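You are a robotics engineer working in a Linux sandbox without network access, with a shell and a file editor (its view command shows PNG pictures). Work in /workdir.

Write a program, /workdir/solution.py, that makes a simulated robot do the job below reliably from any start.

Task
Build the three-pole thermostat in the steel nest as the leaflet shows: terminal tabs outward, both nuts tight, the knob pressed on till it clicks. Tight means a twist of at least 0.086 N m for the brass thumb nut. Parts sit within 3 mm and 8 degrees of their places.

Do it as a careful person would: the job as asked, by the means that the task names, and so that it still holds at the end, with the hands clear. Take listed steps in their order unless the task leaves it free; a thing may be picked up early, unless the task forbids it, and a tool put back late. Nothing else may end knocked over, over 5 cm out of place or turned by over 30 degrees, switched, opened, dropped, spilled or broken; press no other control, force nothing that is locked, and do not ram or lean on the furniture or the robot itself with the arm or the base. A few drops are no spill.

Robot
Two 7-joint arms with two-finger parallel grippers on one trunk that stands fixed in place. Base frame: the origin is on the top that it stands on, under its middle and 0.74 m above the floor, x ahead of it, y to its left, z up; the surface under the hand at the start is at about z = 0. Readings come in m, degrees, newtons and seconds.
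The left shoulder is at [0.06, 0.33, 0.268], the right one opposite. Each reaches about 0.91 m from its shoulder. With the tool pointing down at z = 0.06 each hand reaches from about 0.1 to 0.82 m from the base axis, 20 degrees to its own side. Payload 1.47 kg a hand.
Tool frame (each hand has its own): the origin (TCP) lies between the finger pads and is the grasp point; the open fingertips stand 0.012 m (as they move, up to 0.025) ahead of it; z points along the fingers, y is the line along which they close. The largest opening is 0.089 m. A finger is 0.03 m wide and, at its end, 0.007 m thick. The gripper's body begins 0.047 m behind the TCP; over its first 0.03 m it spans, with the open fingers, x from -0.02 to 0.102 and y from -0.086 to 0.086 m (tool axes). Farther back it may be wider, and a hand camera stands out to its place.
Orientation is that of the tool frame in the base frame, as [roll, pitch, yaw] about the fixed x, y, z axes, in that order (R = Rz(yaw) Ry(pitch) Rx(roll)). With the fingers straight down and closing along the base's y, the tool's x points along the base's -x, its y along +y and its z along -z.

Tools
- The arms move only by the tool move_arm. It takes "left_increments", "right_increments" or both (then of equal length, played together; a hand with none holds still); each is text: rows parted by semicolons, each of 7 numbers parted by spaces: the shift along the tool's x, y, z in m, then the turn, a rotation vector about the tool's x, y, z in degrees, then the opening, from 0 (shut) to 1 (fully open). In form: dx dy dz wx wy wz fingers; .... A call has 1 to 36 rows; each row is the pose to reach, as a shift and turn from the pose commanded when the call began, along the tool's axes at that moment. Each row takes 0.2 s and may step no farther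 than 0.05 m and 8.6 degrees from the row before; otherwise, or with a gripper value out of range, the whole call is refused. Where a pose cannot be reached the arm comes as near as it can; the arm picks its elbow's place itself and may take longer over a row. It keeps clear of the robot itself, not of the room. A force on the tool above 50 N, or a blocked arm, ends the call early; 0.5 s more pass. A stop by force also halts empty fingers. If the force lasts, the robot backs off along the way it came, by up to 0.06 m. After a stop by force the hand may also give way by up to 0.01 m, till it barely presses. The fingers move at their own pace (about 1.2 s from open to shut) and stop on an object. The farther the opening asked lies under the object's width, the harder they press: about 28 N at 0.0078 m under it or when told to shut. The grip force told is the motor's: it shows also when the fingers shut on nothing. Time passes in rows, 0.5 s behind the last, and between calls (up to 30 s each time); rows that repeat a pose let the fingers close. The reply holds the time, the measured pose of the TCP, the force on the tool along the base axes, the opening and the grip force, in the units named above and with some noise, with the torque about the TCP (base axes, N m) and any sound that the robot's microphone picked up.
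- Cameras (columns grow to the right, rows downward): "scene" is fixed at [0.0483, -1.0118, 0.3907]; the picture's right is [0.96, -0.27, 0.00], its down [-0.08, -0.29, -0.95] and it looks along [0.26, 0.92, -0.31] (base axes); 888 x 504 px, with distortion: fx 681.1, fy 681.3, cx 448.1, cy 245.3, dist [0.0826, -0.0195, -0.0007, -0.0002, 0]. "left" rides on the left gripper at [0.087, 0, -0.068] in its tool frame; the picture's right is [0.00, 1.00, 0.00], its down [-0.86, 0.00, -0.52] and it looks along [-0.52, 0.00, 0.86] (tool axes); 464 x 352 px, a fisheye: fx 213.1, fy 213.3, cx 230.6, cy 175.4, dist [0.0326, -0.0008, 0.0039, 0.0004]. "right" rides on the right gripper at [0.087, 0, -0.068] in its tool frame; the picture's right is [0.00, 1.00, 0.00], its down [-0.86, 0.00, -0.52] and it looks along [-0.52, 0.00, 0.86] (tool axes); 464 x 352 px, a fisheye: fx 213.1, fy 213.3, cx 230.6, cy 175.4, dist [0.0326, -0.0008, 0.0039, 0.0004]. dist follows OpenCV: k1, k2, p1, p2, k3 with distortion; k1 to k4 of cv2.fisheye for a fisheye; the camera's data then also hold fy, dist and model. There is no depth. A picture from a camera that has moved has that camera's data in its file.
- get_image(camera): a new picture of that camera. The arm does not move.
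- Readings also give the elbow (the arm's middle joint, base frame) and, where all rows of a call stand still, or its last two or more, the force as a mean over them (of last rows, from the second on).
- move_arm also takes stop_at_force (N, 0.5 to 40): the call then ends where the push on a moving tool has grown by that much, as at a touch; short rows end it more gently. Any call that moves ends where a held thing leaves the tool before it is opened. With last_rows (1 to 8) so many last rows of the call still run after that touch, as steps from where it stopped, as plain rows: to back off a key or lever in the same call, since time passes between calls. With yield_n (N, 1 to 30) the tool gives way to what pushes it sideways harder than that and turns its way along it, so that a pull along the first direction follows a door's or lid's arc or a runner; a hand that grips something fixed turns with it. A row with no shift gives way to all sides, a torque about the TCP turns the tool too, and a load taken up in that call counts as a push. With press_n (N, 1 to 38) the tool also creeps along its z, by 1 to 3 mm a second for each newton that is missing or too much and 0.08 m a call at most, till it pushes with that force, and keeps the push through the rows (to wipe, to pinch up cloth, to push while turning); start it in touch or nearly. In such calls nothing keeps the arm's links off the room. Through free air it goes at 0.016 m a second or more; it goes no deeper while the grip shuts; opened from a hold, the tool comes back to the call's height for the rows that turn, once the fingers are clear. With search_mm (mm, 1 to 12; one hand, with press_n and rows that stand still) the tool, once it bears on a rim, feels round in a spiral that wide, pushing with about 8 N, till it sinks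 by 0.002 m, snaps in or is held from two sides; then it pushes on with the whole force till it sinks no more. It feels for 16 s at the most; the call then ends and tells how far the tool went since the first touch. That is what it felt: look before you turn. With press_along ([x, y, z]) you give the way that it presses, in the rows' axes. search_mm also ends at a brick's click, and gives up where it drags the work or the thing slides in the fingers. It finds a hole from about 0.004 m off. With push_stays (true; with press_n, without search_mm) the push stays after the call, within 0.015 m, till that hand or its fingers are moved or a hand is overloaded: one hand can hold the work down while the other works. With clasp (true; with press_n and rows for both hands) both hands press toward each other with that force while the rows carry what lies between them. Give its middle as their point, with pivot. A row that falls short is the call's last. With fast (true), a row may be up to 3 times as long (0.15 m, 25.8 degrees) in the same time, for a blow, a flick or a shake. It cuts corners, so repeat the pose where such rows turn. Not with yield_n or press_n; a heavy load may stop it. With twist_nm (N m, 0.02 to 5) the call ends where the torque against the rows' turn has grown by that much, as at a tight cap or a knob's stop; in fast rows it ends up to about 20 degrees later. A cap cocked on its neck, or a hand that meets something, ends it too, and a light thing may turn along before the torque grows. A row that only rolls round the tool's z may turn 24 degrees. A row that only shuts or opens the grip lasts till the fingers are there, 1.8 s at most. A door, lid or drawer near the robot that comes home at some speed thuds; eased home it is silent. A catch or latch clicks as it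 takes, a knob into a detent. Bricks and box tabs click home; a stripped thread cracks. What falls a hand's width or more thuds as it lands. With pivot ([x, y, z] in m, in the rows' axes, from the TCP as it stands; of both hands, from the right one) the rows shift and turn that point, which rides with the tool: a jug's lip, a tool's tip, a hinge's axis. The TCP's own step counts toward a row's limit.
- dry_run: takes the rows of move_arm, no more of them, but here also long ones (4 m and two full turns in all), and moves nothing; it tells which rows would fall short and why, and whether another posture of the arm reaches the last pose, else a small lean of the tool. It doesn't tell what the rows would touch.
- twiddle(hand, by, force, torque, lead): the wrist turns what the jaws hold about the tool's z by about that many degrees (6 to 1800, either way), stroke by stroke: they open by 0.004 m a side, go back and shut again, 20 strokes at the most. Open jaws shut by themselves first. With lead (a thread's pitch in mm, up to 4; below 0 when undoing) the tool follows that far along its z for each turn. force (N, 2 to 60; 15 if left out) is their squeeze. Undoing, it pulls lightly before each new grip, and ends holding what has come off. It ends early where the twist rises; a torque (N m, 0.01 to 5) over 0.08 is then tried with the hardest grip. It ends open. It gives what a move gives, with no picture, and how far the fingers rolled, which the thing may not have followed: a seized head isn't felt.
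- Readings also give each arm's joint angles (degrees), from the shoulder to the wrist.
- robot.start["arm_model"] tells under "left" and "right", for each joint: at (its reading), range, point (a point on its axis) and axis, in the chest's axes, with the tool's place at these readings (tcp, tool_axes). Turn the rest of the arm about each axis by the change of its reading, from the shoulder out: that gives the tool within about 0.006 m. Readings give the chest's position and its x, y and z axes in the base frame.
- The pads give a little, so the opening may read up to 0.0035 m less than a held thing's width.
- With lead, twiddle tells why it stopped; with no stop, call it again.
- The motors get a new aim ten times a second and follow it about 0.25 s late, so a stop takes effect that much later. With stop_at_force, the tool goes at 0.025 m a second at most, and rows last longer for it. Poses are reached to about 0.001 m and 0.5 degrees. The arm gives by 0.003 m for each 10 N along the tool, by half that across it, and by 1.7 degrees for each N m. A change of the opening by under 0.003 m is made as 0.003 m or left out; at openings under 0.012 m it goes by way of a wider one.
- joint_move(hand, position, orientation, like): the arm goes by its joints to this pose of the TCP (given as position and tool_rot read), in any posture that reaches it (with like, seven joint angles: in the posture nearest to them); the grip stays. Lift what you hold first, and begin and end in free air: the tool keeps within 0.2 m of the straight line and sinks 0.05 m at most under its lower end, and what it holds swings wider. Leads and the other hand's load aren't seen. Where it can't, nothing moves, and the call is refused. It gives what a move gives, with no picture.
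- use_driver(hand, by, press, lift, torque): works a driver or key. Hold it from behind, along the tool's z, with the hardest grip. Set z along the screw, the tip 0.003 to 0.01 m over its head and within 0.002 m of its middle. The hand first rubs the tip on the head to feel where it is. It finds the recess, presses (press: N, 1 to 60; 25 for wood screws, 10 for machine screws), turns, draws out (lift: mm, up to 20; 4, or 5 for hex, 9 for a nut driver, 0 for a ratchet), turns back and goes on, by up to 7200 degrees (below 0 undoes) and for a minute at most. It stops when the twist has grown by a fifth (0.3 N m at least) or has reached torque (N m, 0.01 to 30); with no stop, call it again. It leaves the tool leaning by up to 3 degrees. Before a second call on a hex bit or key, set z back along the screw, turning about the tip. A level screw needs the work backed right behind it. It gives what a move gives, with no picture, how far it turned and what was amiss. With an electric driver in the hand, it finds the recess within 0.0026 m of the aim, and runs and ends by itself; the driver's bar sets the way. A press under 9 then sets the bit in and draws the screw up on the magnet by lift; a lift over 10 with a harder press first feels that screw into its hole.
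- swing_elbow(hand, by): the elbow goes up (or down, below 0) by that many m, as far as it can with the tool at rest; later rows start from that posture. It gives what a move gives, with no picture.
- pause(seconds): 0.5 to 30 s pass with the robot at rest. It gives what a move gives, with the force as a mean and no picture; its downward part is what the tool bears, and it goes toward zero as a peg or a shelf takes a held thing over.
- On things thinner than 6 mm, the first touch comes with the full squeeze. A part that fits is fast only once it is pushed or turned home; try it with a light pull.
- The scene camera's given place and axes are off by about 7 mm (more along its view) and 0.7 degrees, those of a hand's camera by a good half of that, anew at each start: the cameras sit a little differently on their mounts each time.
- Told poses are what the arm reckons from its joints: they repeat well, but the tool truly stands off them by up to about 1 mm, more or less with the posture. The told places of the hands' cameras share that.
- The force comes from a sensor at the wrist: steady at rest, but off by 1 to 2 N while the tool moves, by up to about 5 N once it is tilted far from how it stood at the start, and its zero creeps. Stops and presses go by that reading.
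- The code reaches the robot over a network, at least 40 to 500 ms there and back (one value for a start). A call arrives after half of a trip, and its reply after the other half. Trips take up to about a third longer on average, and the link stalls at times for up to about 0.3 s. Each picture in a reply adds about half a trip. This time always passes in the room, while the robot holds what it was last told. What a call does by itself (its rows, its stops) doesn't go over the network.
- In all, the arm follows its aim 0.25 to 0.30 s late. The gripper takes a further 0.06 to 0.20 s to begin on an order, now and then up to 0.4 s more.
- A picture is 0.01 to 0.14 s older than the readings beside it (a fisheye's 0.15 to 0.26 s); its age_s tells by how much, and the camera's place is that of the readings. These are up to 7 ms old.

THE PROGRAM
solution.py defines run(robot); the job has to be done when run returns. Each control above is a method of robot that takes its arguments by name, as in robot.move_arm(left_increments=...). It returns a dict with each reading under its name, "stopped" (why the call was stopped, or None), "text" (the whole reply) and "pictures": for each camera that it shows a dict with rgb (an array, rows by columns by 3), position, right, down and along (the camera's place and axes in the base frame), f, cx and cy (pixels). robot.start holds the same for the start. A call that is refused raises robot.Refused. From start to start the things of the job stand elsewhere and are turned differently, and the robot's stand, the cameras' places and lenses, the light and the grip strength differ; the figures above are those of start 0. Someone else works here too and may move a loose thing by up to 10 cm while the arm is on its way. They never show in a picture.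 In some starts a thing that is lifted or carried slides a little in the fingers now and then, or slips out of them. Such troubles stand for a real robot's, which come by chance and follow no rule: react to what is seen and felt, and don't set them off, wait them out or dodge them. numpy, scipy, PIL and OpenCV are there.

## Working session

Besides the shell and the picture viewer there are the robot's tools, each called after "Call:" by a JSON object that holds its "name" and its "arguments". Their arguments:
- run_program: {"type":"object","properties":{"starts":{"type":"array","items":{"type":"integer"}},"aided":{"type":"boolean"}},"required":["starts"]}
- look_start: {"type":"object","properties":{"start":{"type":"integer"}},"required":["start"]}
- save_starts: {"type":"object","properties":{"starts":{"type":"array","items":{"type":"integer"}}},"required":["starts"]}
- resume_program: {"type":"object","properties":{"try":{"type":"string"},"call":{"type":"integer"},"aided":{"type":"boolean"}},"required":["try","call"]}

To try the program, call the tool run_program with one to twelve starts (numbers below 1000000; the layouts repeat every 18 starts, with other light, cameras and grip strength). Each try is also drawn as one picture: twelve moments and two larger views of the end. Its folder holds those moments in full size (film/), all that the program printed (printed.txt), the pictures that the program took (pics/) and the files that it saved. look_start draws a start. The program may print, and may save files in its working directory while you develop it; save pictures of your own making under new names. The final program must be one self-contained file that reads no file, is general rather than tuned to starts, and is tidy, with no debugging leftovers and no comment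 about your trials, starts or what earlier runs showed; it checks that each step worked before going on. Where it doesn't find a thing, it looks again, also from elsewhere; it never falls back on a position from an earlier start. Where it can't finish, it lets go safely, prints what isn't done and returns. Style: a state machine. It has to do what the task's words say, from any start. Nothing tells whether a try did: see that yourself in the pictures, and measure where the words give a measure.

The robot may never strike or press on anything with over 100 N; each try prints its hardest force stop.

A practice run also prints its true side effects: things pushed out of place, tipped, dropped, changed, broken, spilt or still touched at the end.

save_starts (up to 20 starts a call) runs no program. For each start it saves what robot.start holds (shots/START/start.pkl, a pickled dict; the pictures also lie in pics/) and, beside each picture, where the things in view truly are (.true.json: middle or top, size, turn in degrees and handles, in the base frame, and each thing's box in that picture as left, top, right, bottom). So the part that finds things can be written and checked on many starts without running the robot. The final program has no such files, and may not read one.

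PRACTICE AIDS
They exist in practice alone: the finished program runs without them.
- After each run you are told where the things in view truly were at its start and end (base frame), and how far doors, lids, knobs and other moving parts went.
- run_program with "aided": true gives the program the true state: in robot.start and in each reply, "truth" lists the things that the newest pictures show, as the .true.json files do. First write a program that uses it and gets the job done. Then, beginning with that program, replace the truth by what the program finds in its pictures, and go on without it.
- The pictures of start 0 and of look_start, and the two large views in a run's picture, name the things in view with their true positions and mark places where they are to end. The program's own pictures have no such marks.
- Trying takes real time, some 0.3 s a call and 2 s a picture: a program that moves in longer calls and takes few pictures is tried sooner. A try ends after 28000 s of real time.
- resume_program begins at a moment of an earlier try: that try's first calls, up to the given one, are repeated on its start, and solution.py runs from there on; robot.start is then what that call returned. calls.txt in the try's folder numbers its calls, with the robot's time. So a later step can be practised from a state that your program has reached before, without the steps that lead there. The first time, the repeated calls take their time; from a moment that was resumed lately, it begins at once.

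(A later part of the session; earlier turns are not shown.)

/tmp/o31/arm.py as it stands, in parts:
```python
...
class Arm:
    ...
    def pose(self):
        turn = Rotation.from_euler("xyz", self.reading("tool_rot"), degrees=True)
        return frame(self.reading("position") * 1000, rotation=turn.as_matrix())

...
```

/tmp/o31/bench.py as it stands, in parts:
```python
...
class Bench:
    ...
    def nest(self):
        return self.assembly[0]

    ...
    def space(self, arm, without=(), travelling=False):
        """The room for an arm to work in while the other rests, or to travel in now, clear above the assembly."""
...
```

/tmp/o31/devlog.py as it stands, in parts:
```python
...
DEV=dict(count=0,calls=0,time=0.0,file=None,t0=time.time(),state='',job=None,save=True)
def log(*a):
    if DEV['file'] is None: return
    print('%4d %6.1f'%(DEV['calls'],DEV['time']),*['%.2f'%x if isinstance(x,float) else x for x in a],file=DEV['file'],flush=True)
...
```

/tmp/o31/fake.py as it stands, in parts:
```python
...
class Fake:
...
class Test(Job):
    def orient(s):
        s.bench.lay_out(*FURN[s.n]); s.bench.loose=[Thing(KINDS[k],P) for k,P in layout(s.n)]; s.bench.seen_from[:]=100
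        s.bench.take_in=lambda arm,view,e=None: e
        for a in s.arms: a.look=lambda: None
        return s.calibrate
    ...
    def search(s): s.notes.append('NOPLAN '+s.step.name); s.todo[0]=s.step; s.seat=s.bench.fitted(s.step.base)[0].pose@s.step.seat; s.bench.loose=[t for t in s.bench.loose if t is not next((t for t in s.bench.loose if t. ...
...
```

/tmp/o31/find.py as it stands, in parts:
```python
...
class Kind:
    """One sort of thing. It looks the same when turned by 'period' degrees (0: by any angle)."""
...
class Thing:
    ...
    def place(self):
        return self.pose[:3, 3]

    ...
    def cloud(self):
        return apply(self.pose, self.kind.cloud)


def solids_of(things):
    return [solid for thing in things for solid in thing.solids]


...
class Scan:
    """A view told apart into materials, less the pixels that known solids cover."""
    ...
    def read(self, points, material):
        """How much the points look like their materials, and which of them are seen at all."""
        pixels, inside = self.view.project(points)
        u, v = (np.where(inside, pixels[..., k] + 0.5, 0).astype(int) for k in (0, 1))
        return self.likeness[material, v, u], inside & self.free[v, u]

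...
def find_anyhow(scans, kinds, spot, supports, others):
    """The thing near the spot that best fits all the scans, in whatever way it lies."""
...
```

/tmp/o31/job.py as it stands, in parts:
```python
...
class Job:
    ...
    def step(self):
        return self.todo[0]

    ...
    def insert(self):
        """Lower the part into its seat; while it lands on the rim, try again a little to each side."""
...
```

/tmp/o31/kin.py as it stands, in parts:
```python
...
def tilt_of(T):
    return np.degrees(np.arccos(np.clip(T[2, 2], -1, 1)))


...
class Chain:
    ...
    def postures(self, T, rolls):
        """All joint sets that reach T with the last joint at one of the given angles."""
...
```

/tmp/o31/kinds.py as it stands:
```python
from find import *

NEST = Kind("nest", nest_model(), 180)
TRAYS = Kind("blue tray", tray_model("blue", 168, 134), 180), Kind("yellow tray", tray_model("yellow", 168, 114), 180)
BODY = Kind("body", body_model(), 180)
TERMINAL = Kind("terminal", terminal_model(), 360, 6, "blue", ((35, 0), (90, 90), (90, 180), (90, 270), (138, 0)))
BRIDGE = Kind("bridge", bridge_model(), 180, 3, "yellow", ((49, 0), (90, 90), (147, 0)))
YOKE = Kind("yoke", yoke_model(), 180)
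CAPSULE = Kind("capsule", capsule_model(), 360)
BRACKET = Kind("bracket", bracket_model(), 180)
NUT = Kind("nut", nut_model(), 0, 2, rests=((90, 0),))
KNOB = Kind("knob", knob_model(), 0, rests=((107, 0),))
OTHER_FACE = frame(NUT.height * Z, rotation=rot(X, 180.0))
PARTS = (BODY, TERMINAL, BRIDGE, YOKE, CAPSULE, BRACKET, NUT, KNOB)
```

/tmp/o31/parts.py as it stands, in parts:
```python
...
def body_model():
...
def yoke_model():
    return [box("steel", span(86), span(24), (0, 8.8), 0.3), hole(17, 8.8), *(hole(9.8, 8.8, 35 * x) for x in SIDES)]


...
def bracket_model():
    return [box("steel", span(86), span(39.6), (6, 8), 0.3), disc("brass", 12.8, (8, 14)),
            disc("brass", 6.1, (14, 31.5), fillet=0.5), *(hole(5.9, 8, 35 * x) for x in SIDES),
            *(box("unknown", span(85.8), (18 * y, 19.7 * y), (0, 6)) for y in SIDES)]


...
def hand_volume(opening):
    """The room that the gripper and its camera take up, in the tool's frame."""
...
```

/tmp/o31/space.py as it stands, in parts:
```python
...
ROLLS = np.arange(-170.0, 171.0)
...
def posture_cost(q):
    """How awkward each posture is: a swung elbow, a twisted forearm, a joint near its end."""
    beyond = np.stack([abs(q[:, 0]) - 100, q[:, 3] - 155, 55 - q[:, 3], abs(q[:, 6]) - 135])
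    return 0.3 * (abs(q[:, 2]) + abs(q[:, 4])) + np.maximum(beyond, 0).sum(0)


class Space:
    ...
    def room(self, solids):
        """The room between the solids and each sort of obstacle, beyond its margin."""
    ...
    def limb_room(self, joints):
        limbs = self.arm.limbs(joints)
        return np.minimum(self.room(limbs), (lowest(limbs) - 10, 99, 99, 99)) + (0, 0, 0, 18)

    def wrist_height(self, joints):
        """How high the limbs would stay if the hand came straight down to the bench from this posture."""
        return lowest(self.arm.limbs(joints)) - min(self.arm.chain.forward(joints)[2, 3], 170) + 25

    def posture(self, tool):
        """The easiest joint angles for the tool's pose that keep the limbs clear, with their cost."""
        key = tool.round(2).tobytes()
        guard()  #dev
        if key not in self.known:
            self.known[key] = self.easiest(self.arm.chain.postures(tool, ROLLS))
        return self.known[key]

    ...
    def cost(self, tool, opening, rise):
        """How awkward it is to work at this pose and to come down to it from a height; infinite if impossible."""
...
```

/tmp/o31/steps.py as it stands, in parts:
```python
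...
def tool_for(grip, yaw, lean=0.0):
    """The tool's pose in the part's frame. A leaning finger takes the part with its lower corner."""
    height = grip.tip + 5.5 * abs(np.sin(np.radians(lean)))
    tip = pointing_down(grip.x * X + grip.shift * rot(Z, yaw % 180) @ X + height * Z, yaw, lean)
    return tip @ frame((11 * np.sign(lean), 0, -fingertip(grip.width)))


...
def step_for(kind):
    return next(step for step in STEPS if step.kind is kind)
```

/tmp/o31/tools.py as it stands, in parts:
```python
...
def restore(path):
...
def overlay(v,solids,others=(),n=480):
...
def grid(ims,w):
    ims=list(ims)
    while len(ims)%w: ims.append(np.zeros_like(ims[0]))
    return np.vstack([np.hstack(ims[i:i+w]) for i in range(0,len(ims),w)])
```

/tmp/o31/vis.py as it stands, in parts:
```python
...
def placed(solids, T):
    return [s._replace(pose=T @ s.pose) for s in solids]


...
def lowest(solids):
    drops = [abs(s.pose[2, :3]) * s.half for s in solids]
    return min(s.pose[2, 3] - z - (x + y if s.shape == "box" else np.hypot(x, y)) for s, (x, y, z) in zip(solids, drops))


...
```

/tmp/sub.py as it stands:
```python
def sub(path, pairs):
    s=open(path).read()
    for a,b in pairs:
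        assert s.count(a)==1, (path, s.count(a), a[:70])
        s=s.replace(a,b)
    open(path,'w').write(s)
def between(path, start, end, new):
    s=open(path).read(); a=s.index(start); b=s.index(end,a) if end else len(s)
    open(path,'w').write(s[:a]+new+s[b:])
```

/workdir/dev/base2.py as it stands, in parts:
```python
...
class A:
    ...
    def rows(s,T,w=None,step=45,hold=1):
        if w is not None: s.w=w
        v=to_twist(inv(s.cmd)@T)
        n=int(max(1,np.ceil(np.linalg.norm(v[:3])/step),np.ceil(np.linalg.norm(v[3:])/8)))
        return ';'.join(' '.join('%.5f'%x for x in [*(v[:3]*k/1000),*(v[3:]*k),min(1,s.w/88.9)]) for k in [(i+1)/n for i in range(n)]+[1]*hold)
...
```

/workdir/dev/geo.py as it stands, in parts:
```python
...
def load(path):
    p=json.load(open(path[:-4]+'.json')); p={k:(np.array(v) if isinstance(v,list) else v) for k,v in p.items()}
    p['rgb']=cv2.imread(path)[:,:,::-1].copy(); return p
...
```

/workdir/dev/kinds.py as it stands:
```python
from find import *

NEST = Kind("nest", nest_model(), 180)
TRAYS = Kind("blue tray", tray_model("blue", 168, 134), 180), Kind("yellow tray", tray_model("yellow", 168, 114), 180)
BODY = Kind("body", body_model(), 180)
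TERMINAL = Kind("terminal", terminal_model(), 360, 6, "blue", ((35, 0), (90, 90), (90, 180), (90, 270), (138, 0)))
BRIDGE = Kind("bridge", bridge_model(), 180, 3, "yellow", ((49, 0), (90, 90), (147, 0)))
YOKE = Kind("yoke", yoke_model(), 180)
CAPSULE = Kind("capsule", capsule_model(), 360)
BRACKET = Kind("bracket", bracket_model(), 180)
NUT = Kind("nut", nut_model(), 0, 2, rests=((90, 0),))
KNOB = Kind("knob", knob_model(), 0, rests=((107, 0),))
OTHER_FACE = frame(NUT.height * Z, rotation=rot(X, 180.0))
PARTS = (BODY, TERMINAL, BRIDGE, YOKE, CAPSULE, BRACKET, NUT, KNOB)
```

View /workdir/shots/3/pics/000_scene.png

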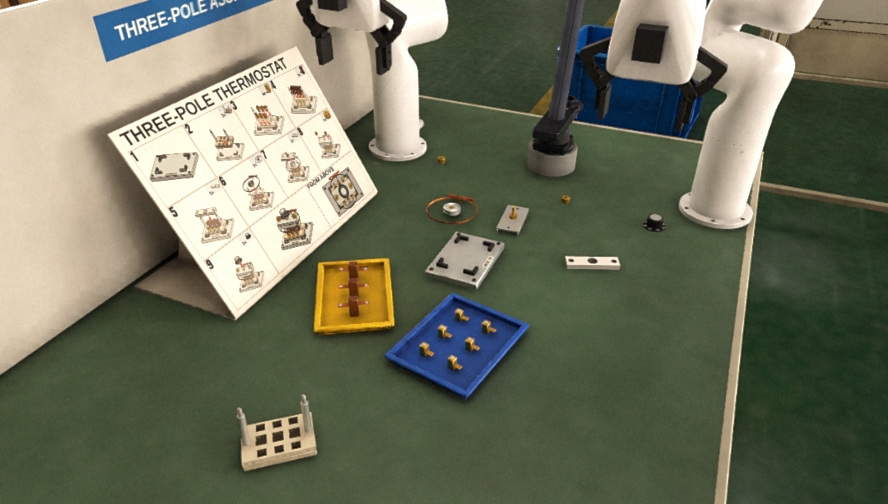

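```bash
cd /workdir; ls runs/*/self.pkl; python - <<'E'
import pickle,glob,re
out=pickle.load(open(glob.glob('/workdir/runs/*/self.pkl')[0],'rb'))
print(out[0][6][:900])
for tag,b,z,yaw,lean,n,text,q,qo in out:
    if z==20:
        m=re.search(r'rows? (\d+)',text)
        print(tag,b,z,yaw-b,lean, 300-10*(int(m.group(1))-n-1) if m else None, re.findall(r'\d+ would[^.;]*|: [a-z][^.;]*',text)[:1])
E
```

```text
runs/021_start0/self.pkl
left hand would fall short: row 17, 18, 19, 20, 21, 22, 23, 24, 25, 26 (row 17: the arm would meet the other arm; short by 0.004 m and 0.0 degrees; no clear posture reaches the last pose from here)
other 45 20 0 0 170 [': row 17, 18, 19, 20, 21, 22, 23, 24, 25, 26 (row 17: the arm would meet the other arm']
other 45 20 0 25 280 [': row 6, 7, 8, 9, 10, 11, 12, 13, 14, 15, 16, 17, 18, 19, 20, 21, 22, 23, 24, 25, 26 (row 6: the arm would meet the other arm']
other 45 20 0 -25 80 [": row 26 (row 26: the arm would meet the robot's body"]
other 45 20 90 0 200 [": row 14, 15, 16, 17, 18, 19, 20, 21, 22, 23, 24, 25, 26 (row 14: the arm would meet the robot's body"]
other 45 20 90 25 200 [": row 14, 15, 16, 17, 18, 19, 20, 21, 22, 23, 24, 25, 26 (row 14: the arm would meet the robot's body"]
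other 45 20 90 -25 210 [": row 13, 14, 15, 16, 17, 18, 19, 20, 21, 22, 23, 24, 25, 26 (row 13: the arm would meet the robot's body"]
other 45 20 -90 0 170 [': row 17, 18, 19, 20, 21, 22, 23, 24, 25, 26 (row 17: the arm would meet the other arm']
other 45 20 -90 25 130 [": row 21, 22, 23, 24, 25, 26 (row 21: the arm would meet the robot's body"]
other 45 20 -90 -25 140 [": row 20, 21, 22, 23, 24, 25, 26 (row 20: the arm would meet the robot's body"]
other 45 20 180 0 320 [": row 2, 3, 4, 5, 6, 7, 8, 9, 10, 11, 12, 13, 14, 15, 16, 17, 18, 19, 20, 21, 22, 23, 24, 25, 26 (row 2: the arm would meet the robot's body"]
other 45 20 180 25 320 [": row 2, 3, 4, 5, 6, 7, 8, 9, 10, 11, 12, 13, 14, 15, 16, 17, 18, 19, 20, 21, 22, 23, 24, 25, 26 (row 2: the arm would meet the robot's body"]
other 45 20 180 -25 320 [": row 2, 3, 4, 5, 6, 7, 8, 9, 10, 11, 12, 13, 14, 15, 16, 17, 18, 19, 20, 21, 22, 23, 24, 25, 26 (row 2: the arm would meet the robot's body"]
other 80 20 0 0 170 [': row 17, 18, 19, 20, 21, 22, 23, 24, 25, 26 (row 17: the arm would meet the other arm']
other 80 20 0 25 260 [': row 8, 9, 10, 11, 12, 13, 14, 15, 16, 17, 18, 19, 20, 21, 22, 23, 24, 25, 26 (row 8: the arm would meet the other arm']
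other 80 20 0 -25 None []
other 80 20 90 0 320 [": row 2, 3, 4, 5, 6, 7, 8, 9, 10, 11, 12, 13, 14, 15, 16, 17, 18, 19, 20, 21, 22, 23, 24, 25, 26 (row 2: the arm would meet the robot's body"]
other 80 20 90 25 320 [": row 2, 3, 4, 5, 6, 7, 8, 9, 10, 11, 12, 13, 14, 15, 16, 17, 18, 19, 20, 21, 22, 23, 24, 25, 26 (row 2: the arm would meet the robot's body"]
other 80 20 90 -25 320 [': row 2, 3, 4, 5, 6, 7, 8, 9, 10, 11, 12, 13, 14, 15, 16, 17, 18, 19, 20, 21, 22, 23, 24, 25, 26 (row 2: joint 7 at its end (1 is at the shoulder)']
other 80 20 -90 0 170 [': row 17, 18, 19, 20, 21, 22, 23, 24, 25, 26 (row 17: the arm would meet the other arm']
other 80 20 -90 25 310 [": row 3, 4, 5, 6, 7, 8, 9, 10, 11, 12, 13, 14, 15, 16, 17, 18, 19, 20, 21, 22, 23, 24, 25, 26 (row 3: the arm would meet the robot's body"]
other 80 20 -90 -25 130 [': row 21, 22, 23, 24, 25, 26 (row 21: the arm would meet the other arm']
other 80 20 180 0 320 [": row 2, 3, 4, 5, 6, 7, 8, 9, 10, 11, 12, 13, 14, 15, 16, 17, 18, 19, 20, 21, 22, 23, 24, 25, 26 (row 2: the arm would meet the robot's body"]
other 80 20 180 25 320 [": row 2, 3, 4, 5, 6, 7, 8, 9, 10, 11, 12, 13, 14, 15, 16, 17, 18, 19, 20, 21, 22, 23, 24, 25, 26 (row 2: the arm would meet the robot's body"]
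other 80 20 180 -25 330 [": row 1, 2, 3, 4, 5, 6, 7, 8, 9, 10, 11, 12, 13, 14, 15, 16, 17, 18, 19, 20, 21, 22, 23, 24, 25, 26 (row 1: the arm would meet the robot's body"]
own 45 20 0 0 170 [': row 17, 18, 19, 20, 21, 22, 23, 24, 25, 26 (row 17: joint 4 at its end (1 is at the shoulder)']
own 45 20 0 25 220 [": row 12, 13, 14, 15, 16, 17, 18, 19, 20, 21, 22, 23, 24, 25, 26 (row 12: the arm would meet the robot's body"]
own 45 20 0 -25 80 [": row 26 (row 26: the arm would meet the robot's body"]
own 45 20 90 0 170 [': row 17, 18, 19, 20, 21, 22, 23, 24, 25, 26 (row 17: joint 4 at its end (1 is at the shoulder)']
own 45 20 90 25 140 [": row 20, 21, 22, 23, 24, 25, 26 (row 20: the arm would meet the robot's body"]
own 45 20 90 -25 130 [': row 21, 22, 23, 24, 25, 26 (row 21: joint 4 at its end (1 is at the shoulder)']
own 45 20 -90 0 170 [': row 17, 18, 19, 20, 21, 22, 23, 24, 25, 26 (row 17: joint 4 at its end (1 is at the shoulder)']
own 45 20 -90 25 140 [": row 20, 21, 22, 23, 24, 25, 26 (row 20: the arm would meet the robot's body"]
own 45 20 -90 -25 140 [": row 20, 21, 22, 23, 24, 25, 26 (row 20: the arm would meet the robot's body"]
own 45 20 180 0 170 [': row 17, 18, 19, 20, 21, 22, 23, 24, 25, 26 (row 17: joint 4 at its end (1 is at the shoulder)']
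own 45 20 180 25 120 [": row 22, 23, 24, 25, 26 (row 22: the arm would meet the robot's body"]
own 45 20 180 -25 210 [": row 13, 14, 15, 16, 17, 18, 19, 20, 21, 22, 23, 24, 25, 26 (row 13: the arm would meet the robot's body"]
own 80 20 0 0 170 [': row 17, 18, 19, 20, 21, 22, 23, 24, 25, 26 (row 17: joint 4 at its end (1 is at the shoulder)']
own 80 20 0 25 220 [": row 12, 13, 14, 15, 16, 17, 18, 19, 20, 21, 22, 23, 24, 25, 26 (row 12: the arm would meet the robot's body"]
own 80 20 0 -25 None []
own 80 20 90 0 310 [": row 3, 4, 5, 6, 7, 8, 9, 10, 11, 12, 13, 14, 15, 16, 17, 18, 19, 20, 21, 22, 23, 24, 25, 26 (row 3: the arm would meet the robot's body"]
own 80 20 90 25 130 [': row 21, 22, 23, 24, 25, 26 (row 21: joint 4 at its end (1 is at the shoulder)']
own 80 20 90 -25 320 [": row 2, 3, 4, 5, 6, 7, 8, 9, 10, 11, 12, 13, 14, 15, 16, 17, 18, 19, 20, 21, 22, 23, 24, 25, 26 (row 2: the arm would meet the robot's body"]
own 80 20 -90 0 180 [": row 16, 17, 18, 19, 20, 21, 22, 23, 24, 25, 26 (row 16: the arm would meet the robot's body"]
own 80 20 -90 25 310 [": row 3, 4, 5, 6, 7, 8, 19, 21, 22, 23, 24, 25, 26 (row 3: the arm would meet the robot's body"]
own 80 20 -90 -25 130 [': row 21, 22, 23, 24, 25, 26 (row 21: joint 4 at its end (1 is at the shoulder)']
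own 80 20 180 0 170 [': row 17, 18, 19, 20, 21, 22, 23, 24, 25, 26 (row 17: joint 4 at its end (1 is at the shoulder)']
own 80 20 180 25 150 [": row 19, 22, 23, 24, 25, 26 (row 19: the arm would meet the robot's body"]
own 80 20 180 -25 220 [": row 12, 13, 14, 15, 16, 17, 18, 19, 20, 21, 22, 23, 24, 25, 26 (row 12: the arm would meet the robot's body"]
```

```bash
cd /workdir/dev; cat > /tmp/t3.py <<'E'
import sys; sys.path.insert(0,'/workdir/dev')
from fake import *
n=3; r=Fake(n); r.swings=0; r.width=0; j=Test(r); j.n=n; j.notes=[]; DEV['job']=j; DEV['save']=False
j.orient(); b=j.bench
nut=min((t for t in b.loose if t.kind is NUT),key=lambda t:t.place[1]); print(nut.place, b.nest.place, [a.rest.round() for a in b.arms])
b.loose=[t for t in b.loose if t.kind in TRAYS or t.kind is KNOB]
g=step_for(NUT).grip
for arm in b.arms:
    sp=b.space(arm)
    for yaw in (45,60,75,90,105):
        for lean in (-20,-25,-30,-36,-42):
            hold=tool_for(g,yaw,lean); tool=nut.pose@hold; hand=placed(hand_volume(30),tool)
            Q=arm.chain.postures(tool,ROLLS)
            q,c=sp.posture(tool)
            info=''
            if q is None and len(Q):
                k=Q[np.argmin(posture_cost(Q))]; info='best %s room %s wh %.0f'%(k.round(),sp.limb_room(k).round(),sp.wrist_height(k))
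            print(arm.name[0],yaw,lean,'hand',sp.room(hand).round(),'low %.0f %.0f'%(lowest(hand[:2]),lowest(hand[2:])),None if q is None else q.round(),'%.0f'%sp.cost(tool,30,60)[0],info)
E
OMP_NUM_THREADS=1 python /tmp/t3.py
```

```text
[  78. -217.    0.] [393.76 -29.2    0.  ] [array([-50., -40.,  -0., 139.,  -0.,  80.,   0.]), array([ -0., -40.,   0., 139.,   0.,  80.,   0.])]
l 45 -20 hand [ 12.  12. -67.  12.] low 4 14 None inf best [ 81.  34.   1. 104.  24.  50.  57.] room [ 12.  12. -59.  30.] wh 132
l 45 -25 hand [ 12.  12. -66.  12.] low 4 15 None inf best [ 78.  36.   2. 101.  28.  54.  53.] room [ 12.  12. -57.  30.] wh 129
l 45 -30 hand [ 12.  12. -63.  12.] low 4 15 None inf best [77. 38.  1. 99. 32. 59. 49.] room [ 12.  12. -53.  30.] wh 124
l 45 -36 hand [ 12.  12. -55.  12.] low 4 9 None inf best [74. 41.  2. 95. 35. 64. 46.] room [ 12.  12. -41.  30.] wh 116
l 45 -42 hand [ 12.  12. -50.  12.] low 3 -3 None inf best [72. 44.  1. 91. 39. 70. 43.] room [ 12.  12. -34.  30.] wh 106
l 60 -20 hand [ 12.  12. -66.  12.] low 4 14 None inf best [ 82.  32.   1. 109.  29.  43.  67.] room [ 12.  12. -49.  30.] wh 129
l 60 -25 hand [ 12.  12. -57.  12.] low 4 15 None inf best [ 80.  33.   0. 108.  35.  46.  61.] room [ 12.  12. -46.  30.] wh 125
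l 60 -30 hand [ 12.  12. -51.  12.] low 4 15 None inf best [ 78.  34.   1. 107.  40.  50.  56.] room [ 12.  12. -38.  30.] wh 121
l 60 -36 hand [ 12.  12. -46.  12.] low 4 9 None inf best [ 74.  36.   2. 105.  45.  54.  51.] room [ 12.  12. -25.  30.] wh 114
l 60 -42 hand [ 12.  12. -45.  12.] low 3 -3 None inf best [ 73.  38.  -0. 103.  50.  60.  46.] room [ 12.  12. -15.  30.] wh 104
l 75 -20 hand [ 12.  12. -57.  12.] low 4 14 None inf best [ 83.  29.   1. 114.  34.  36.  78.] room [ 12.  12. -41.  30.] wh 125
l 75 -25 hand [ 12.  12. -48.  12.] low 4 15 None inf best [ 81.  30.   1. 114.  41.  38.  70.] room [ 12.  12. -34.  30.] wh 122
l 75 -30 hand [ 12.  12. -42.  12.] low 4 15 None inf best [ 34.  42.  48. 117.  -0.  29.  95.] room [ 12.  12. -10.  30.] wh 106
l 75 -36 hand [ 12.  12. -39.  12.] low 4 9 [ 27.  47.  53. 118.   0.  28.  91.] inf 
l 75 -42 hand [ 12.  12. -35.  12.] low 3 -3 [ 22.  53.  57. 118.   0.  29.  87.] inf 
l 90 -20 hand [ 12.  12. -44.  12.] low 4 14 None inf best [ 50.  33.  35. 120.  -0.  23. 116.] room [ 12.  12. -24.  30.] wh 116
l 90 -25 hand [ 12.  12. -35.  12.] low 4 15 None inf best [ 42.  36.  42. 123.   1.  19. 112.] room [ 12.  12. -11.  30.] wh 110
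l 90 -30 hand [ 12.  12. -33.  12.] low 4 15 [ 34.  40.  48. 124.  -0.  16. 109.] inf 
l 90 -36 hand [ 12.  12. -31.  12.] low 4 9 [ 26.  45.  54. 126.  -0.  14. 104.] inf 
l 90 -42 hand [ 12.  12. -29.  12.] low 3 -3 [ 20.  51.  58. 127.  -0.  12.  99.] inf 
l 105 -20 hand [ 12.  12. -37.  12.] low 4 14 None inf best [ 55.  30.  30. 124.  -0.  16. 132.] room [ 12.  12. -15.  30.] wh 114
l 105 -25 hand [ 12.  12. -36.  12.] low 4 15 [ 46.  32.  38. 127.   1.  10. 128.] inf 
l 105 -30 hand [ 12.  12. -34.  12.] low 4 15 [ 38.  36.  45. 130.  -0.   5. 125.] inf 
l 105 -36 hand [ 12.  12. -32.  12.] low 4 9 [ 30.  41.  51. 133.   0.  -1. 119.] inf 
l 105 -42 hand [ 12.  12. -29.  12.] low 3 -3 [ 22.  48.  56. 135.  -0.  -5. 113.] inf 
r 45 -20 hand [ 12.  12.  12. -17.] low 4 14 None inf best [-33. 104.  93. 178. 101. -86. -26.] room [ 12. -71.  12. -26.] wh 75
r 45 -25 hand [ 12.  12.  12. -18.] low 4 15 None inf best [-39. 110.  90. 175. 103. -90. -34.] room [ 12. -82.  12. -13.] wh 41
r 45 -30 hand [ 12.  12.  12. -15.] low 4 15 None inf best [ 102.   54.  -78.  170. -112.  -72.  135.] room [12. 12. 12.  8.] wh 97
r 45 -36 hand [12. 12. 12. -5.] low 4 9 None inf best [-15. -44.  64. 178.  60.  80.  -3.] room [ 12.  12.  12. -31.] wh 143
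r 45 -42 hand [12. 12. 12. -3.] low 3 -3 None inf best [ 32. -16.  -1. 177.  29.  58.  14.] room [ 12.  12.  12. -29.] wh 125
r 60 -20 hand [ 12.  12.  12. -16.] low 4 14 None inf best [-26. 106.  92. 175. 103. -91. -37.] room [ 12. -76.  12. -13.] wh 63
r 60 -25 hand [ 12.  12.  12. -11.] low 4 15 None inf best [-31. 109.  90. 171. 105. -92. -44.] room [ 12. -76.  12.   4.] wh 46
r 60 -30 hand [12. 12. 12. -3.] low 4 15 None inf best [ -2. -50.  65. 178.  61.  81.  -5.] room [ 12.  12.  12. -31.] wh 145
r 60 -36 hand [12. 12. 12. -1.] low 4 9 None inf best [ 43. -20.  -0. 177.  24.  56.  16.] room [ 12.  12.  12. -31.] wh 135
r 60 -42 hand [12. 12. 12.  2.] low 3 -3 None inf best [ 42. -11.  -3. 173.  24.  58.  12.] room [12. 12. 12. -8.] wh 127
r 75 -20 hand [ 12.  12.  12. -11.] low 4 14 None inf best [-20. 104.  91. 172. 105. -91. -48.] room [ 12. -54.  12.   0.] wh 73
r 75 -25 hand [12. 12. 12.  0.] low 4 15 None inf best [  6. -63.  71. 178.  65.  88. -12.] room [ 12.  12.  12. -26.] wh 145
r 75 -30 hand [12. 12. 12.  6.] low 4 15 None inf best [ 32. -27.  27. 178.  33.  58.   7.] room [ 12.  12.  12. -32.] wh 145
r 75 -36 hand [12. 12. 12.  9.] low 4 9 None inf best [ 52. -16.  -2. 174.  19.  56.  13.] room [ 12.  12.  12. -14.] wh 137
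r 75 -42 hand [12. 12. 12. 12.] low 3 -3 [ 45.  -8.   3. 169.  20.  59.   9.] inf 
r 90 -20 hand [12. 12. 12.  3.] low 4 14 None inf best [ 13. -93.  83. 178.  75. 112. -24.] room [ 12.  12.  12. -25.] wh 142
r 90 -25 hand [12. 12. 12. 12.] low 4 15 None inf best [ 25. -39.  52. 178.  45.  65.  -7.] room [ 12.  12.  12. -33.] wh 145
r 90 -30 hand [12. 12. 12. 12.] low 4 15 None inf best [ 60. -22.   1. 176.  15.  54.  12.] room [ 12.  12.  12. -25.] wh 143
r 90 -36 hand [12. 12. 12. 12.] low 4 9 [ 28. -15.  34. 171.  24.  59.   2.] 33 
r 90 -42 hand [12. 12. 12. 12.] low 3 -3 [ 55.  -5.   2. 166.  15.  60.   7.] inf 
r 105 -20 hand [12. 12. 12. 10.] low 4 14 None inf best [ 21. -70.  75. 178.  65.  89. -27.] room [ 12. -11.  12. -25.] wh 141
r 105 -25 hand [12. 12. 12. 11.] low 4 15 [  7. -89.  86. 171.  70. 110. -39.] inf 
r 105 -30 hand [12. 12. 12. 12.] low 4 15 None inf best [ 68. -19.  -0. 174.   9.  54.   8.] room [ 12.  12.  12. -16.] wh 144
r 105 -36 hand [12. 12. 12. 12.] low 4 9 [ 65. -11.   1. 169.  10.  57.   6.] 17 
r 105 -42 hand [12. 12. 12. 12.] low 3 -3 [ 69.  -3.  -4. 164.   9.  61.   5.] inf 
```

```bash
cd /workdir/dev; grep -A95 "choose nut 2" ../runs/040_start201/log.txt | sed -n 41,100p | cut -c1-230
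```

```text
 459 1036.6       ~ move_arm {} z 99.5 F [-0.4, -0.6, -0.4] w 15.9 ["right hand out of reach, approached as far as the arm can: row 5 (row 5: the arm would meet the robot's body; short by 0.007 m and 0.0 degrees)"]
 460 1039.1       ~ joint_move {} z 200.6 F [-0.4, -0.2, -0.2] w 0.0 ['stopped (right hand): the held thing left the tool; the commanded pose is now the measured one']
 460 1039.1 TROUBLE stopped (right hand): the held thing left the tool; the commanded pose is now the measured one
 460 1039.1 == recover nut 2
 463 1044.0 == survey nut 2
 464 1044.0       picture 059_survey wall 1340 cpu 165
 464 1044.0 suspects []
 464 1044.0 == choose nut 2
 464 1044.0 blue(596,38,170|0.87) yell(561,-150,30|0.88) knob(159,238,-0|0.75) nut(43,-169,0|0.88)
 464 1044.0 == approach nut 2
 464 1044.0 plan right nut(43,-169,0|0.88) (16, 2.5, 0.0, 0.0) 30 cost 61.45 None [275.56  45.77   0.    -0.     0.     0.  ] leans -30.00 -30.00
 464 1044.0 route right [  85. -151.  210.] [  45. -167.   81.] [ 76. -25.   0. 167.  17.  64.  20.]
 467 1063.2       picture 060_approach wall 1369 cpu 181
 467 1063.2 shown nut(41,-171,0|0.85) (0.98, 0.64, 39)
 467 1063.2 == inspect nut 2
 467 1063.2 route right [  45. -167.   81.] [  52. -151.   68.] [ 84. -26.   0. 170.  10.  55.  17.]
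 470 1067.6       picture 061_inspect wall 1375 cpu 184
 470 1067.6 TROUBLE no free way for the right hand
 470 1067.6 == recover nut 2
 472 1072.3       near -11 move_arm right [ 81. -34.   2. 167.  10.  66.  18.]
 472 1072.3       ~ move_arm {} z 108.9 F [-0.2, -0.3, -0.7] w 88.8 ['the right upper arm leant on something, up to 35 N', 'stopped in row 3 (right hand): the arm was blocked (upper arm on something outside); the commanded pose is
 472 1072.3 TROUBLE stopped in row 3 (right hand): the arm was blocked (upper arm on something outside); the commanded pose is now the measured one
 472 1072.3 == recover nut 2
 473 1073.5       near -11 move_arm right [ 81. -34.   2. 167.  10.  66.  18.]
 473 1073.5       ~ move_arm {} z 108.8 F [0.1, -0.1, -0.6] w 88.8 ['the right upper arm leant on something, up to 6 N']
 474 1074.3       near -11 move_arm right [ 81. -34.   2. 166.  10.  68.  18.]
 474 1074.3       ~ move_arm {} z 110.8 F [0.1, 0.2, -0.6] w 88.8 ['the right upper arm leant on something, up to 44 N', 'stopped in row 2 (right hand): the arm was blocked (upper arm on something outside); the commanded pose is n
 474 1074.3 TROUBLE stopped in row 2 (right hand): the arm was blocked (upper arm on something outside); the commanded pose is now the measured one
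 474 1074.3 == recover nut 2
 475 1075.5       near -11 move_arm right [ 81. -34.   2. 167.  10.  68.  18.]
 475 1075.5       ~ move_arm {} z 110.7 F [0.3, 0.0, -0.3] w 88.8 ['the right upper arm leant on something, up to 14 N']
 476 1076.4       near -11 move_arm right [ 81. -34.   2. 166.  10.  68.  18.]
 476 1076.4       ~ move_arm {} z 111.4 F [0.1, -0.3, -0.7] w 88.8 ['the right upper arm leant on something, up to 45 N', 'stopped in row 2 (right hand): the arm was blocked (upper arm on something outside); the commanded pose is 
 476 1076.4 TROUBLE stopped in row 2 (right hand): the arm was blocked (upper arm on something outside); the commanded pose is now the measured one
 476 1076.4 == recover nut 2
 477 1077.6       near -11 move_arm right [ 81. -34.   2. 166.  10.  68.  18.]
 477 1077.6       ~ move_arm {} z 111.5 F [0.1, -0.2, -0.7] w 88.8 ['the right upper arm leant on something, up to 8 N']
 478 1078.5       near -11 move_arm right [ 81. -34.   2. 166.  10.  69.  18.]
 478 1078.5       ~ move_arm {} z 113.6 F [-0.2, -0.1, -0.3] w 88.8 ['the right upper arm leant on something, up to 48 N', 'stopped in row 2 (right hand): the arm was blocked (upper arm on something outside); the commanded pose is
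 478 1078.5 TROUBLE stopped in row 2 (right hand): the arm was blocked (upper arm on something outside); the commanded pose is now the measured one
 478 1078.5 == recover nut 2
 479 1079.7       near -11 move_arm right [ 81. -34.   2. 166.  10.  69.  18.]
 479 1079.7       ~ move_arm {} z 113.7 F [-0.2, -0.1, -0.4] w 88.8 ['the right upper arm leant on something, up to 9 N']
 480 1080.6       near -11 move_arm right [ 81. -34.   3. 166.  10.  70.  18.]
 480 1080.6       ~ move_arm {} z 115.5 F [0.2, 0.0, -0.6] w 88.8 ['the right upper arm leant on something, up to 48 N', 'stopped in row 2 (right hand): the arm was blocked (upper arm on something outside); the commanded pose is n
 480 1080.6 TROUBLE stopped in row 2 (right hand): the arm was blocked (upper arm on something outside); the commanded pose is now the measured one
 480 1080.6 == recover nut 2
 481 1081.8       near -11 move_arm right [ 81. -34.   3. 166.  10.  70.  18.]
 481 1081.8       ~ move_arm {} z 115.4 F [-0.1, -0.3, -0.5] w 88.8 ['the right upper arm leant on something, up to 9 N']
 482 1082.6       near -11 move_arm right [ 81. -34.   3. 165.  10.  71.  18.]
 482 1082.6       ~ move_arm {} z 117.5 F [0.2, -0.2, -0.8] w 88.8 ['the right upper arm leant on something, up to 51 N', 'stopped in row 2 (right hand): the arm was blocked (upper arm on something outside); the commanded pose is 
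 482 1082.6 TROUBLE stopped in row 2 (right hand): the arm was blocked (upper arm on something outside); the commanded pose is now the measured one
 482 1082.6 == recover nut 2
 483 1083.8       near -11 move_arm right [ 81. -34.   3. 165.  10.  71.  18.]
 483 1083.8       ~ move_arm {} z 117.5 F [0.3, -0.3, -0.8] w 88.8 ['the right upper arm leant on something, up to 13 N']
 484 1085.5       near -4 move_arm right [ 81. -32.   3. 163.  10.  72.  18.]
 484 1085.5       ~ move_arm {} z 123.7 F [0.4, 0.1, -0.1] w 88.8 ['the right upper arm leant on something, up to 42 N', 'stopped in row 2 (right hand): the arm was blocked (upper arm on something outside); the commanded pose is n
 484 1085.5 TROUBLE stopped in row 2 (right hand): the arm was blocked (upper arm on something outside); the commanded pose is now the measured one
 484 1085.5 == recover nut 2
 485 1086.7       near -4 move_arm right [ 81. -32.   3. 163.  10.  72.  18.]
```

```bash
cd /workdir; python - <<'E'
import glob,re,collections
C=collections.Counter(); n=0; rows=[]
for f in sorted(glob.glob('runs/0*_start*/log.txt')):
    s=open(f).read()
    if 'DROP' in s or '== choose knob' not in s and 'give_up' not in s: continue
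    n+=1; step=None; L=s.split('\n'); ev=[]
    for i,l in enumerate(L):
        m=re.search(r'== (\w+) (.*)',l)
        if m: state,step=m.groups()
        if 'TROUBLE' in l and ('left the tool' in l or 'left the fingers' in l):
            z=re.search(r' z ([\d.]+)',L[i-1]); 
            nxt=[x for x in L[i:] if '== go_on' in x or '== give_up' in x][:1]
            ev.append('%s@%s%s'%(step.replace(' ','')[:9],z and z.group(1)[:-2],'' if nxt and 'go_on' in nxt[0] else '!FAIL')); C[step.split()[0]]+=1
    if ev: rows.append(f[5:-8].replace('_start','/')+':'+','.join(ev))
print(n,len(rows),C); print('  '.join(rows))
E
```

```text
79 20 Counter({'terminal': 8, 'nut': 6, 'bracket': 6, 'yoke': 2, 'switch': 1})
017/1:terminal3@136!FAIL  017/4:terminal5@121!FAIL  018/1:terminal1@134!FAIL  018/3:nut1@121!FAIL  018/5:nut1@None!FAIL,nut1@None!FAIL  018/8:nut2@None!FAIL  018/9:terminal5@90!FAIL  024/14:yoke@101  024/18:bracket@125  024/22:yoke@97  028/103:nut2@142  028/104:bracket@89  028/105:bracket@85  028/107:terminal4@126  031/114:switchbod@80  031/121:terminal1@111  040/201:nut2@200!FAIL  040/207:terminal2@120,terminal5@127  040/208:bracket@131  040/221:bracket@97!FAIL,bracket@125!FAIL
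```

```bash
cd /workdir/dev; PYTHONPATH=/tmp python - <<'E'
from sub import *
sub('kinds.py',[('BODY = Kind("body", body_model(), 180)','BODY = Kind("body", body_model(), 180, rests=((113, 0),))'),
('YOKE = Kind("yoke", yoke_model(), 180)','YOKE = Kind("yoke", yoke_model(), 180, rests=((90, 0),))'),
('BRACKET = Kind("bracket", bracket_model(), 180)','BRACKET = Kind("bracket", bracket_model(), 180, rests=((125, 0),))')])
E
cat > /tmp/tb.py <<'E'
import sys; sys.path.insert(0,'/workdir/dev')
from tools import *
V=[restore(f'/workdir/runs/040_start221/{n}_inspect.pkl') for n in ('056','057','058')]
v=V[0]; parts=[t for t in v.loose if t.kind in PARTS and t.kind is not BRACKET]; sup=[t for t in v.loose if t.kind in TRAYS]+v.assembly
t=time.time()
th=find_anyhow([Scan(x,solids_of(parts)) for x in V],[BRACKET],np.array([661,98,-1.]),sup,solids_of(parts+sup))
print(th.score,tilt_of(th.pose),th.middle,th.cloud[:,2].min(),time.time()-t)
cv2.imwrite('/tmp/a.png',grid([overlay(x,th.solids,n=400) for x in V],3))
E
OMP_NUM_THREADS=1 python /tmp/tb.py; sed -n '/^def visible_edges/,/^def measure/p' vis.py
```

```text
0.6337209302325582 127.50567022728629 [659.8  106.25  11.16] -0.844527733380886 2.3196280002593994
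def visible_edges(view, solids, others=(), spacing=2.0):
    """Outline points of the solids that the view shows between two unlike materials."""
    eye, scene = view.eye, list(solids) + list(others) + view.hand
    pixel = np.linalg.norm(solids[0].pose[:3, 3] - eye) / view.focal[0]
    pieces = [silhouette(s, eye, spacing * pixel) for s in solids]
    point, normal = (np.concatenate([p[k] for p in pieces]) for k in (0, 1))
    number = np.concatenate([np.full(len(p[0]), i) for i, p in enumerate(pieces)])
    own = np.array([s.material for s in solids])[number]
    slack = np.array([0.42 * s.fillet * (s.shape != "ring") for s in solids])[number]
    size = np.linalg.norm(point - eye, axis=1) / view.focal[0]
    offsets = np.stack([-1.5 * size, -0.4 * size, 0.4 * size + slack, 2.0 * size + slack])
    probes = point + offsets[..., None] * normal
    depth, material, _ = (a.reshape(4, -1) for a in cast(scene, eye, unit(probes - eye).reshape(-1, 3)))
    reach = size * view.focal[0]
    keep = (material[0] == own) & (material[1] == own) & (material[2] == material[3]) & (material[2] != own)
    keep &= (depth[2] > reach - 2.5 - 3 * size) & (depth[1] < reach + 6) & (material[2] != UNKNOWN) & (own != UNKNOWN)
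    keep &= view.project(probes[3])[1] & view.project(probes[0])[1]
    step = PALETTE[material[2]] - PALETTE[own]
    keep &= np.linalg.norm(step, axis=1) > 20
    return Edges(point[keep], normal[keep], size[keep], step[keep], number[keep])


def measure(view, edges, reach):
```

View /tmp/a.png

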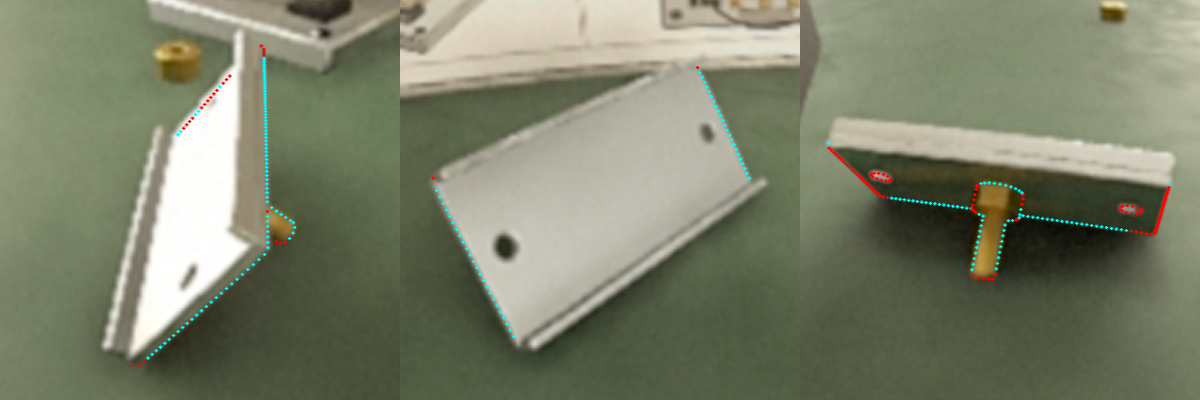

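```bash
cd /workdir/dev; sed -n '/^def normals_of/,/^def [a-m]/p' vis.py | head -30; sed -n '/^def fit/,$p' vis.py;  sed -n '/^def gaps/,/^def /p' vis.py
```

```text
def normals_of(solid, points):
    """The outward normals at points of the solid's surface."""
    q = apply(inv(solid.pose), points) / solid.half
    if solid.shape == "box":
        local = np.sign(q) * (abs(q) > 0.9999)
    else:
        local = np.where(abs(q[:, 2:]) > 0.9999, q * Z, q * (1, 1, 0))
    return unit(local) @ solid.pose[:3, :3].T


def distance_to(solid, eye, rays):
def fit(views, solids, pose, slack, others=(), about=None, reaches=(9, 6, 4, 3, 2, 2)):
    """Move a model, by a twist in the frame 'about', till its outline lies on the pictures' edges."""
    about = frame(pose[:3, 3]) if about is None else about
    local, twist = inv(about) @ pose, np.zeros(6)
    for reach in reaches:
        moved = about @ from_twist(twist)
        edges = [visible_edges(view, placed(solids, moved @ local), others) for view in views]
        offset, weight = np.hstack([measure(view, e, reach) for view, e in zip(views, edges)])
        lever = np.vstack([leverage(e, moved) for e in edges])
        step = robust_step(lever, offset, weight, slack, twist, 0.25 * reach)
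        twist += step
    matched = (weight > 0.1) & (abs(offset - lever @ step) < 1.0)
    return Fit(about @ from_twist(twist) @ local, matched.sum() / max(len(matched), 1), matched.sum())
def gaps(solids, points, most):
    """How far each point lies from the nearest of the solids (below zero inside), up to a most."""
    result = np.full(len(points), float(most))
    for solid in solids:
        R, h = solid.pose[:3, :3], solid.half
        offsets = points - solid.pose[:3, 3]
        near = np.flatnonzero(np.all(abs(offsets) < abs(R) @ h + most, axis=1))
        q = abs(offsets[near] @ R)
        q = q - h if solid.shape == "box" else np.stack([np.hypot(q[:, 0], q[:, 1]) - h[0], q[:, 2] - h[2]], -1)
        result[near] = np.minimum(result[near], np.linalg.norm(np.maximum(q, 0), axis=1) + np.minimum(q.max(1), 0))
    return result


def normals_of(solid, points):
```

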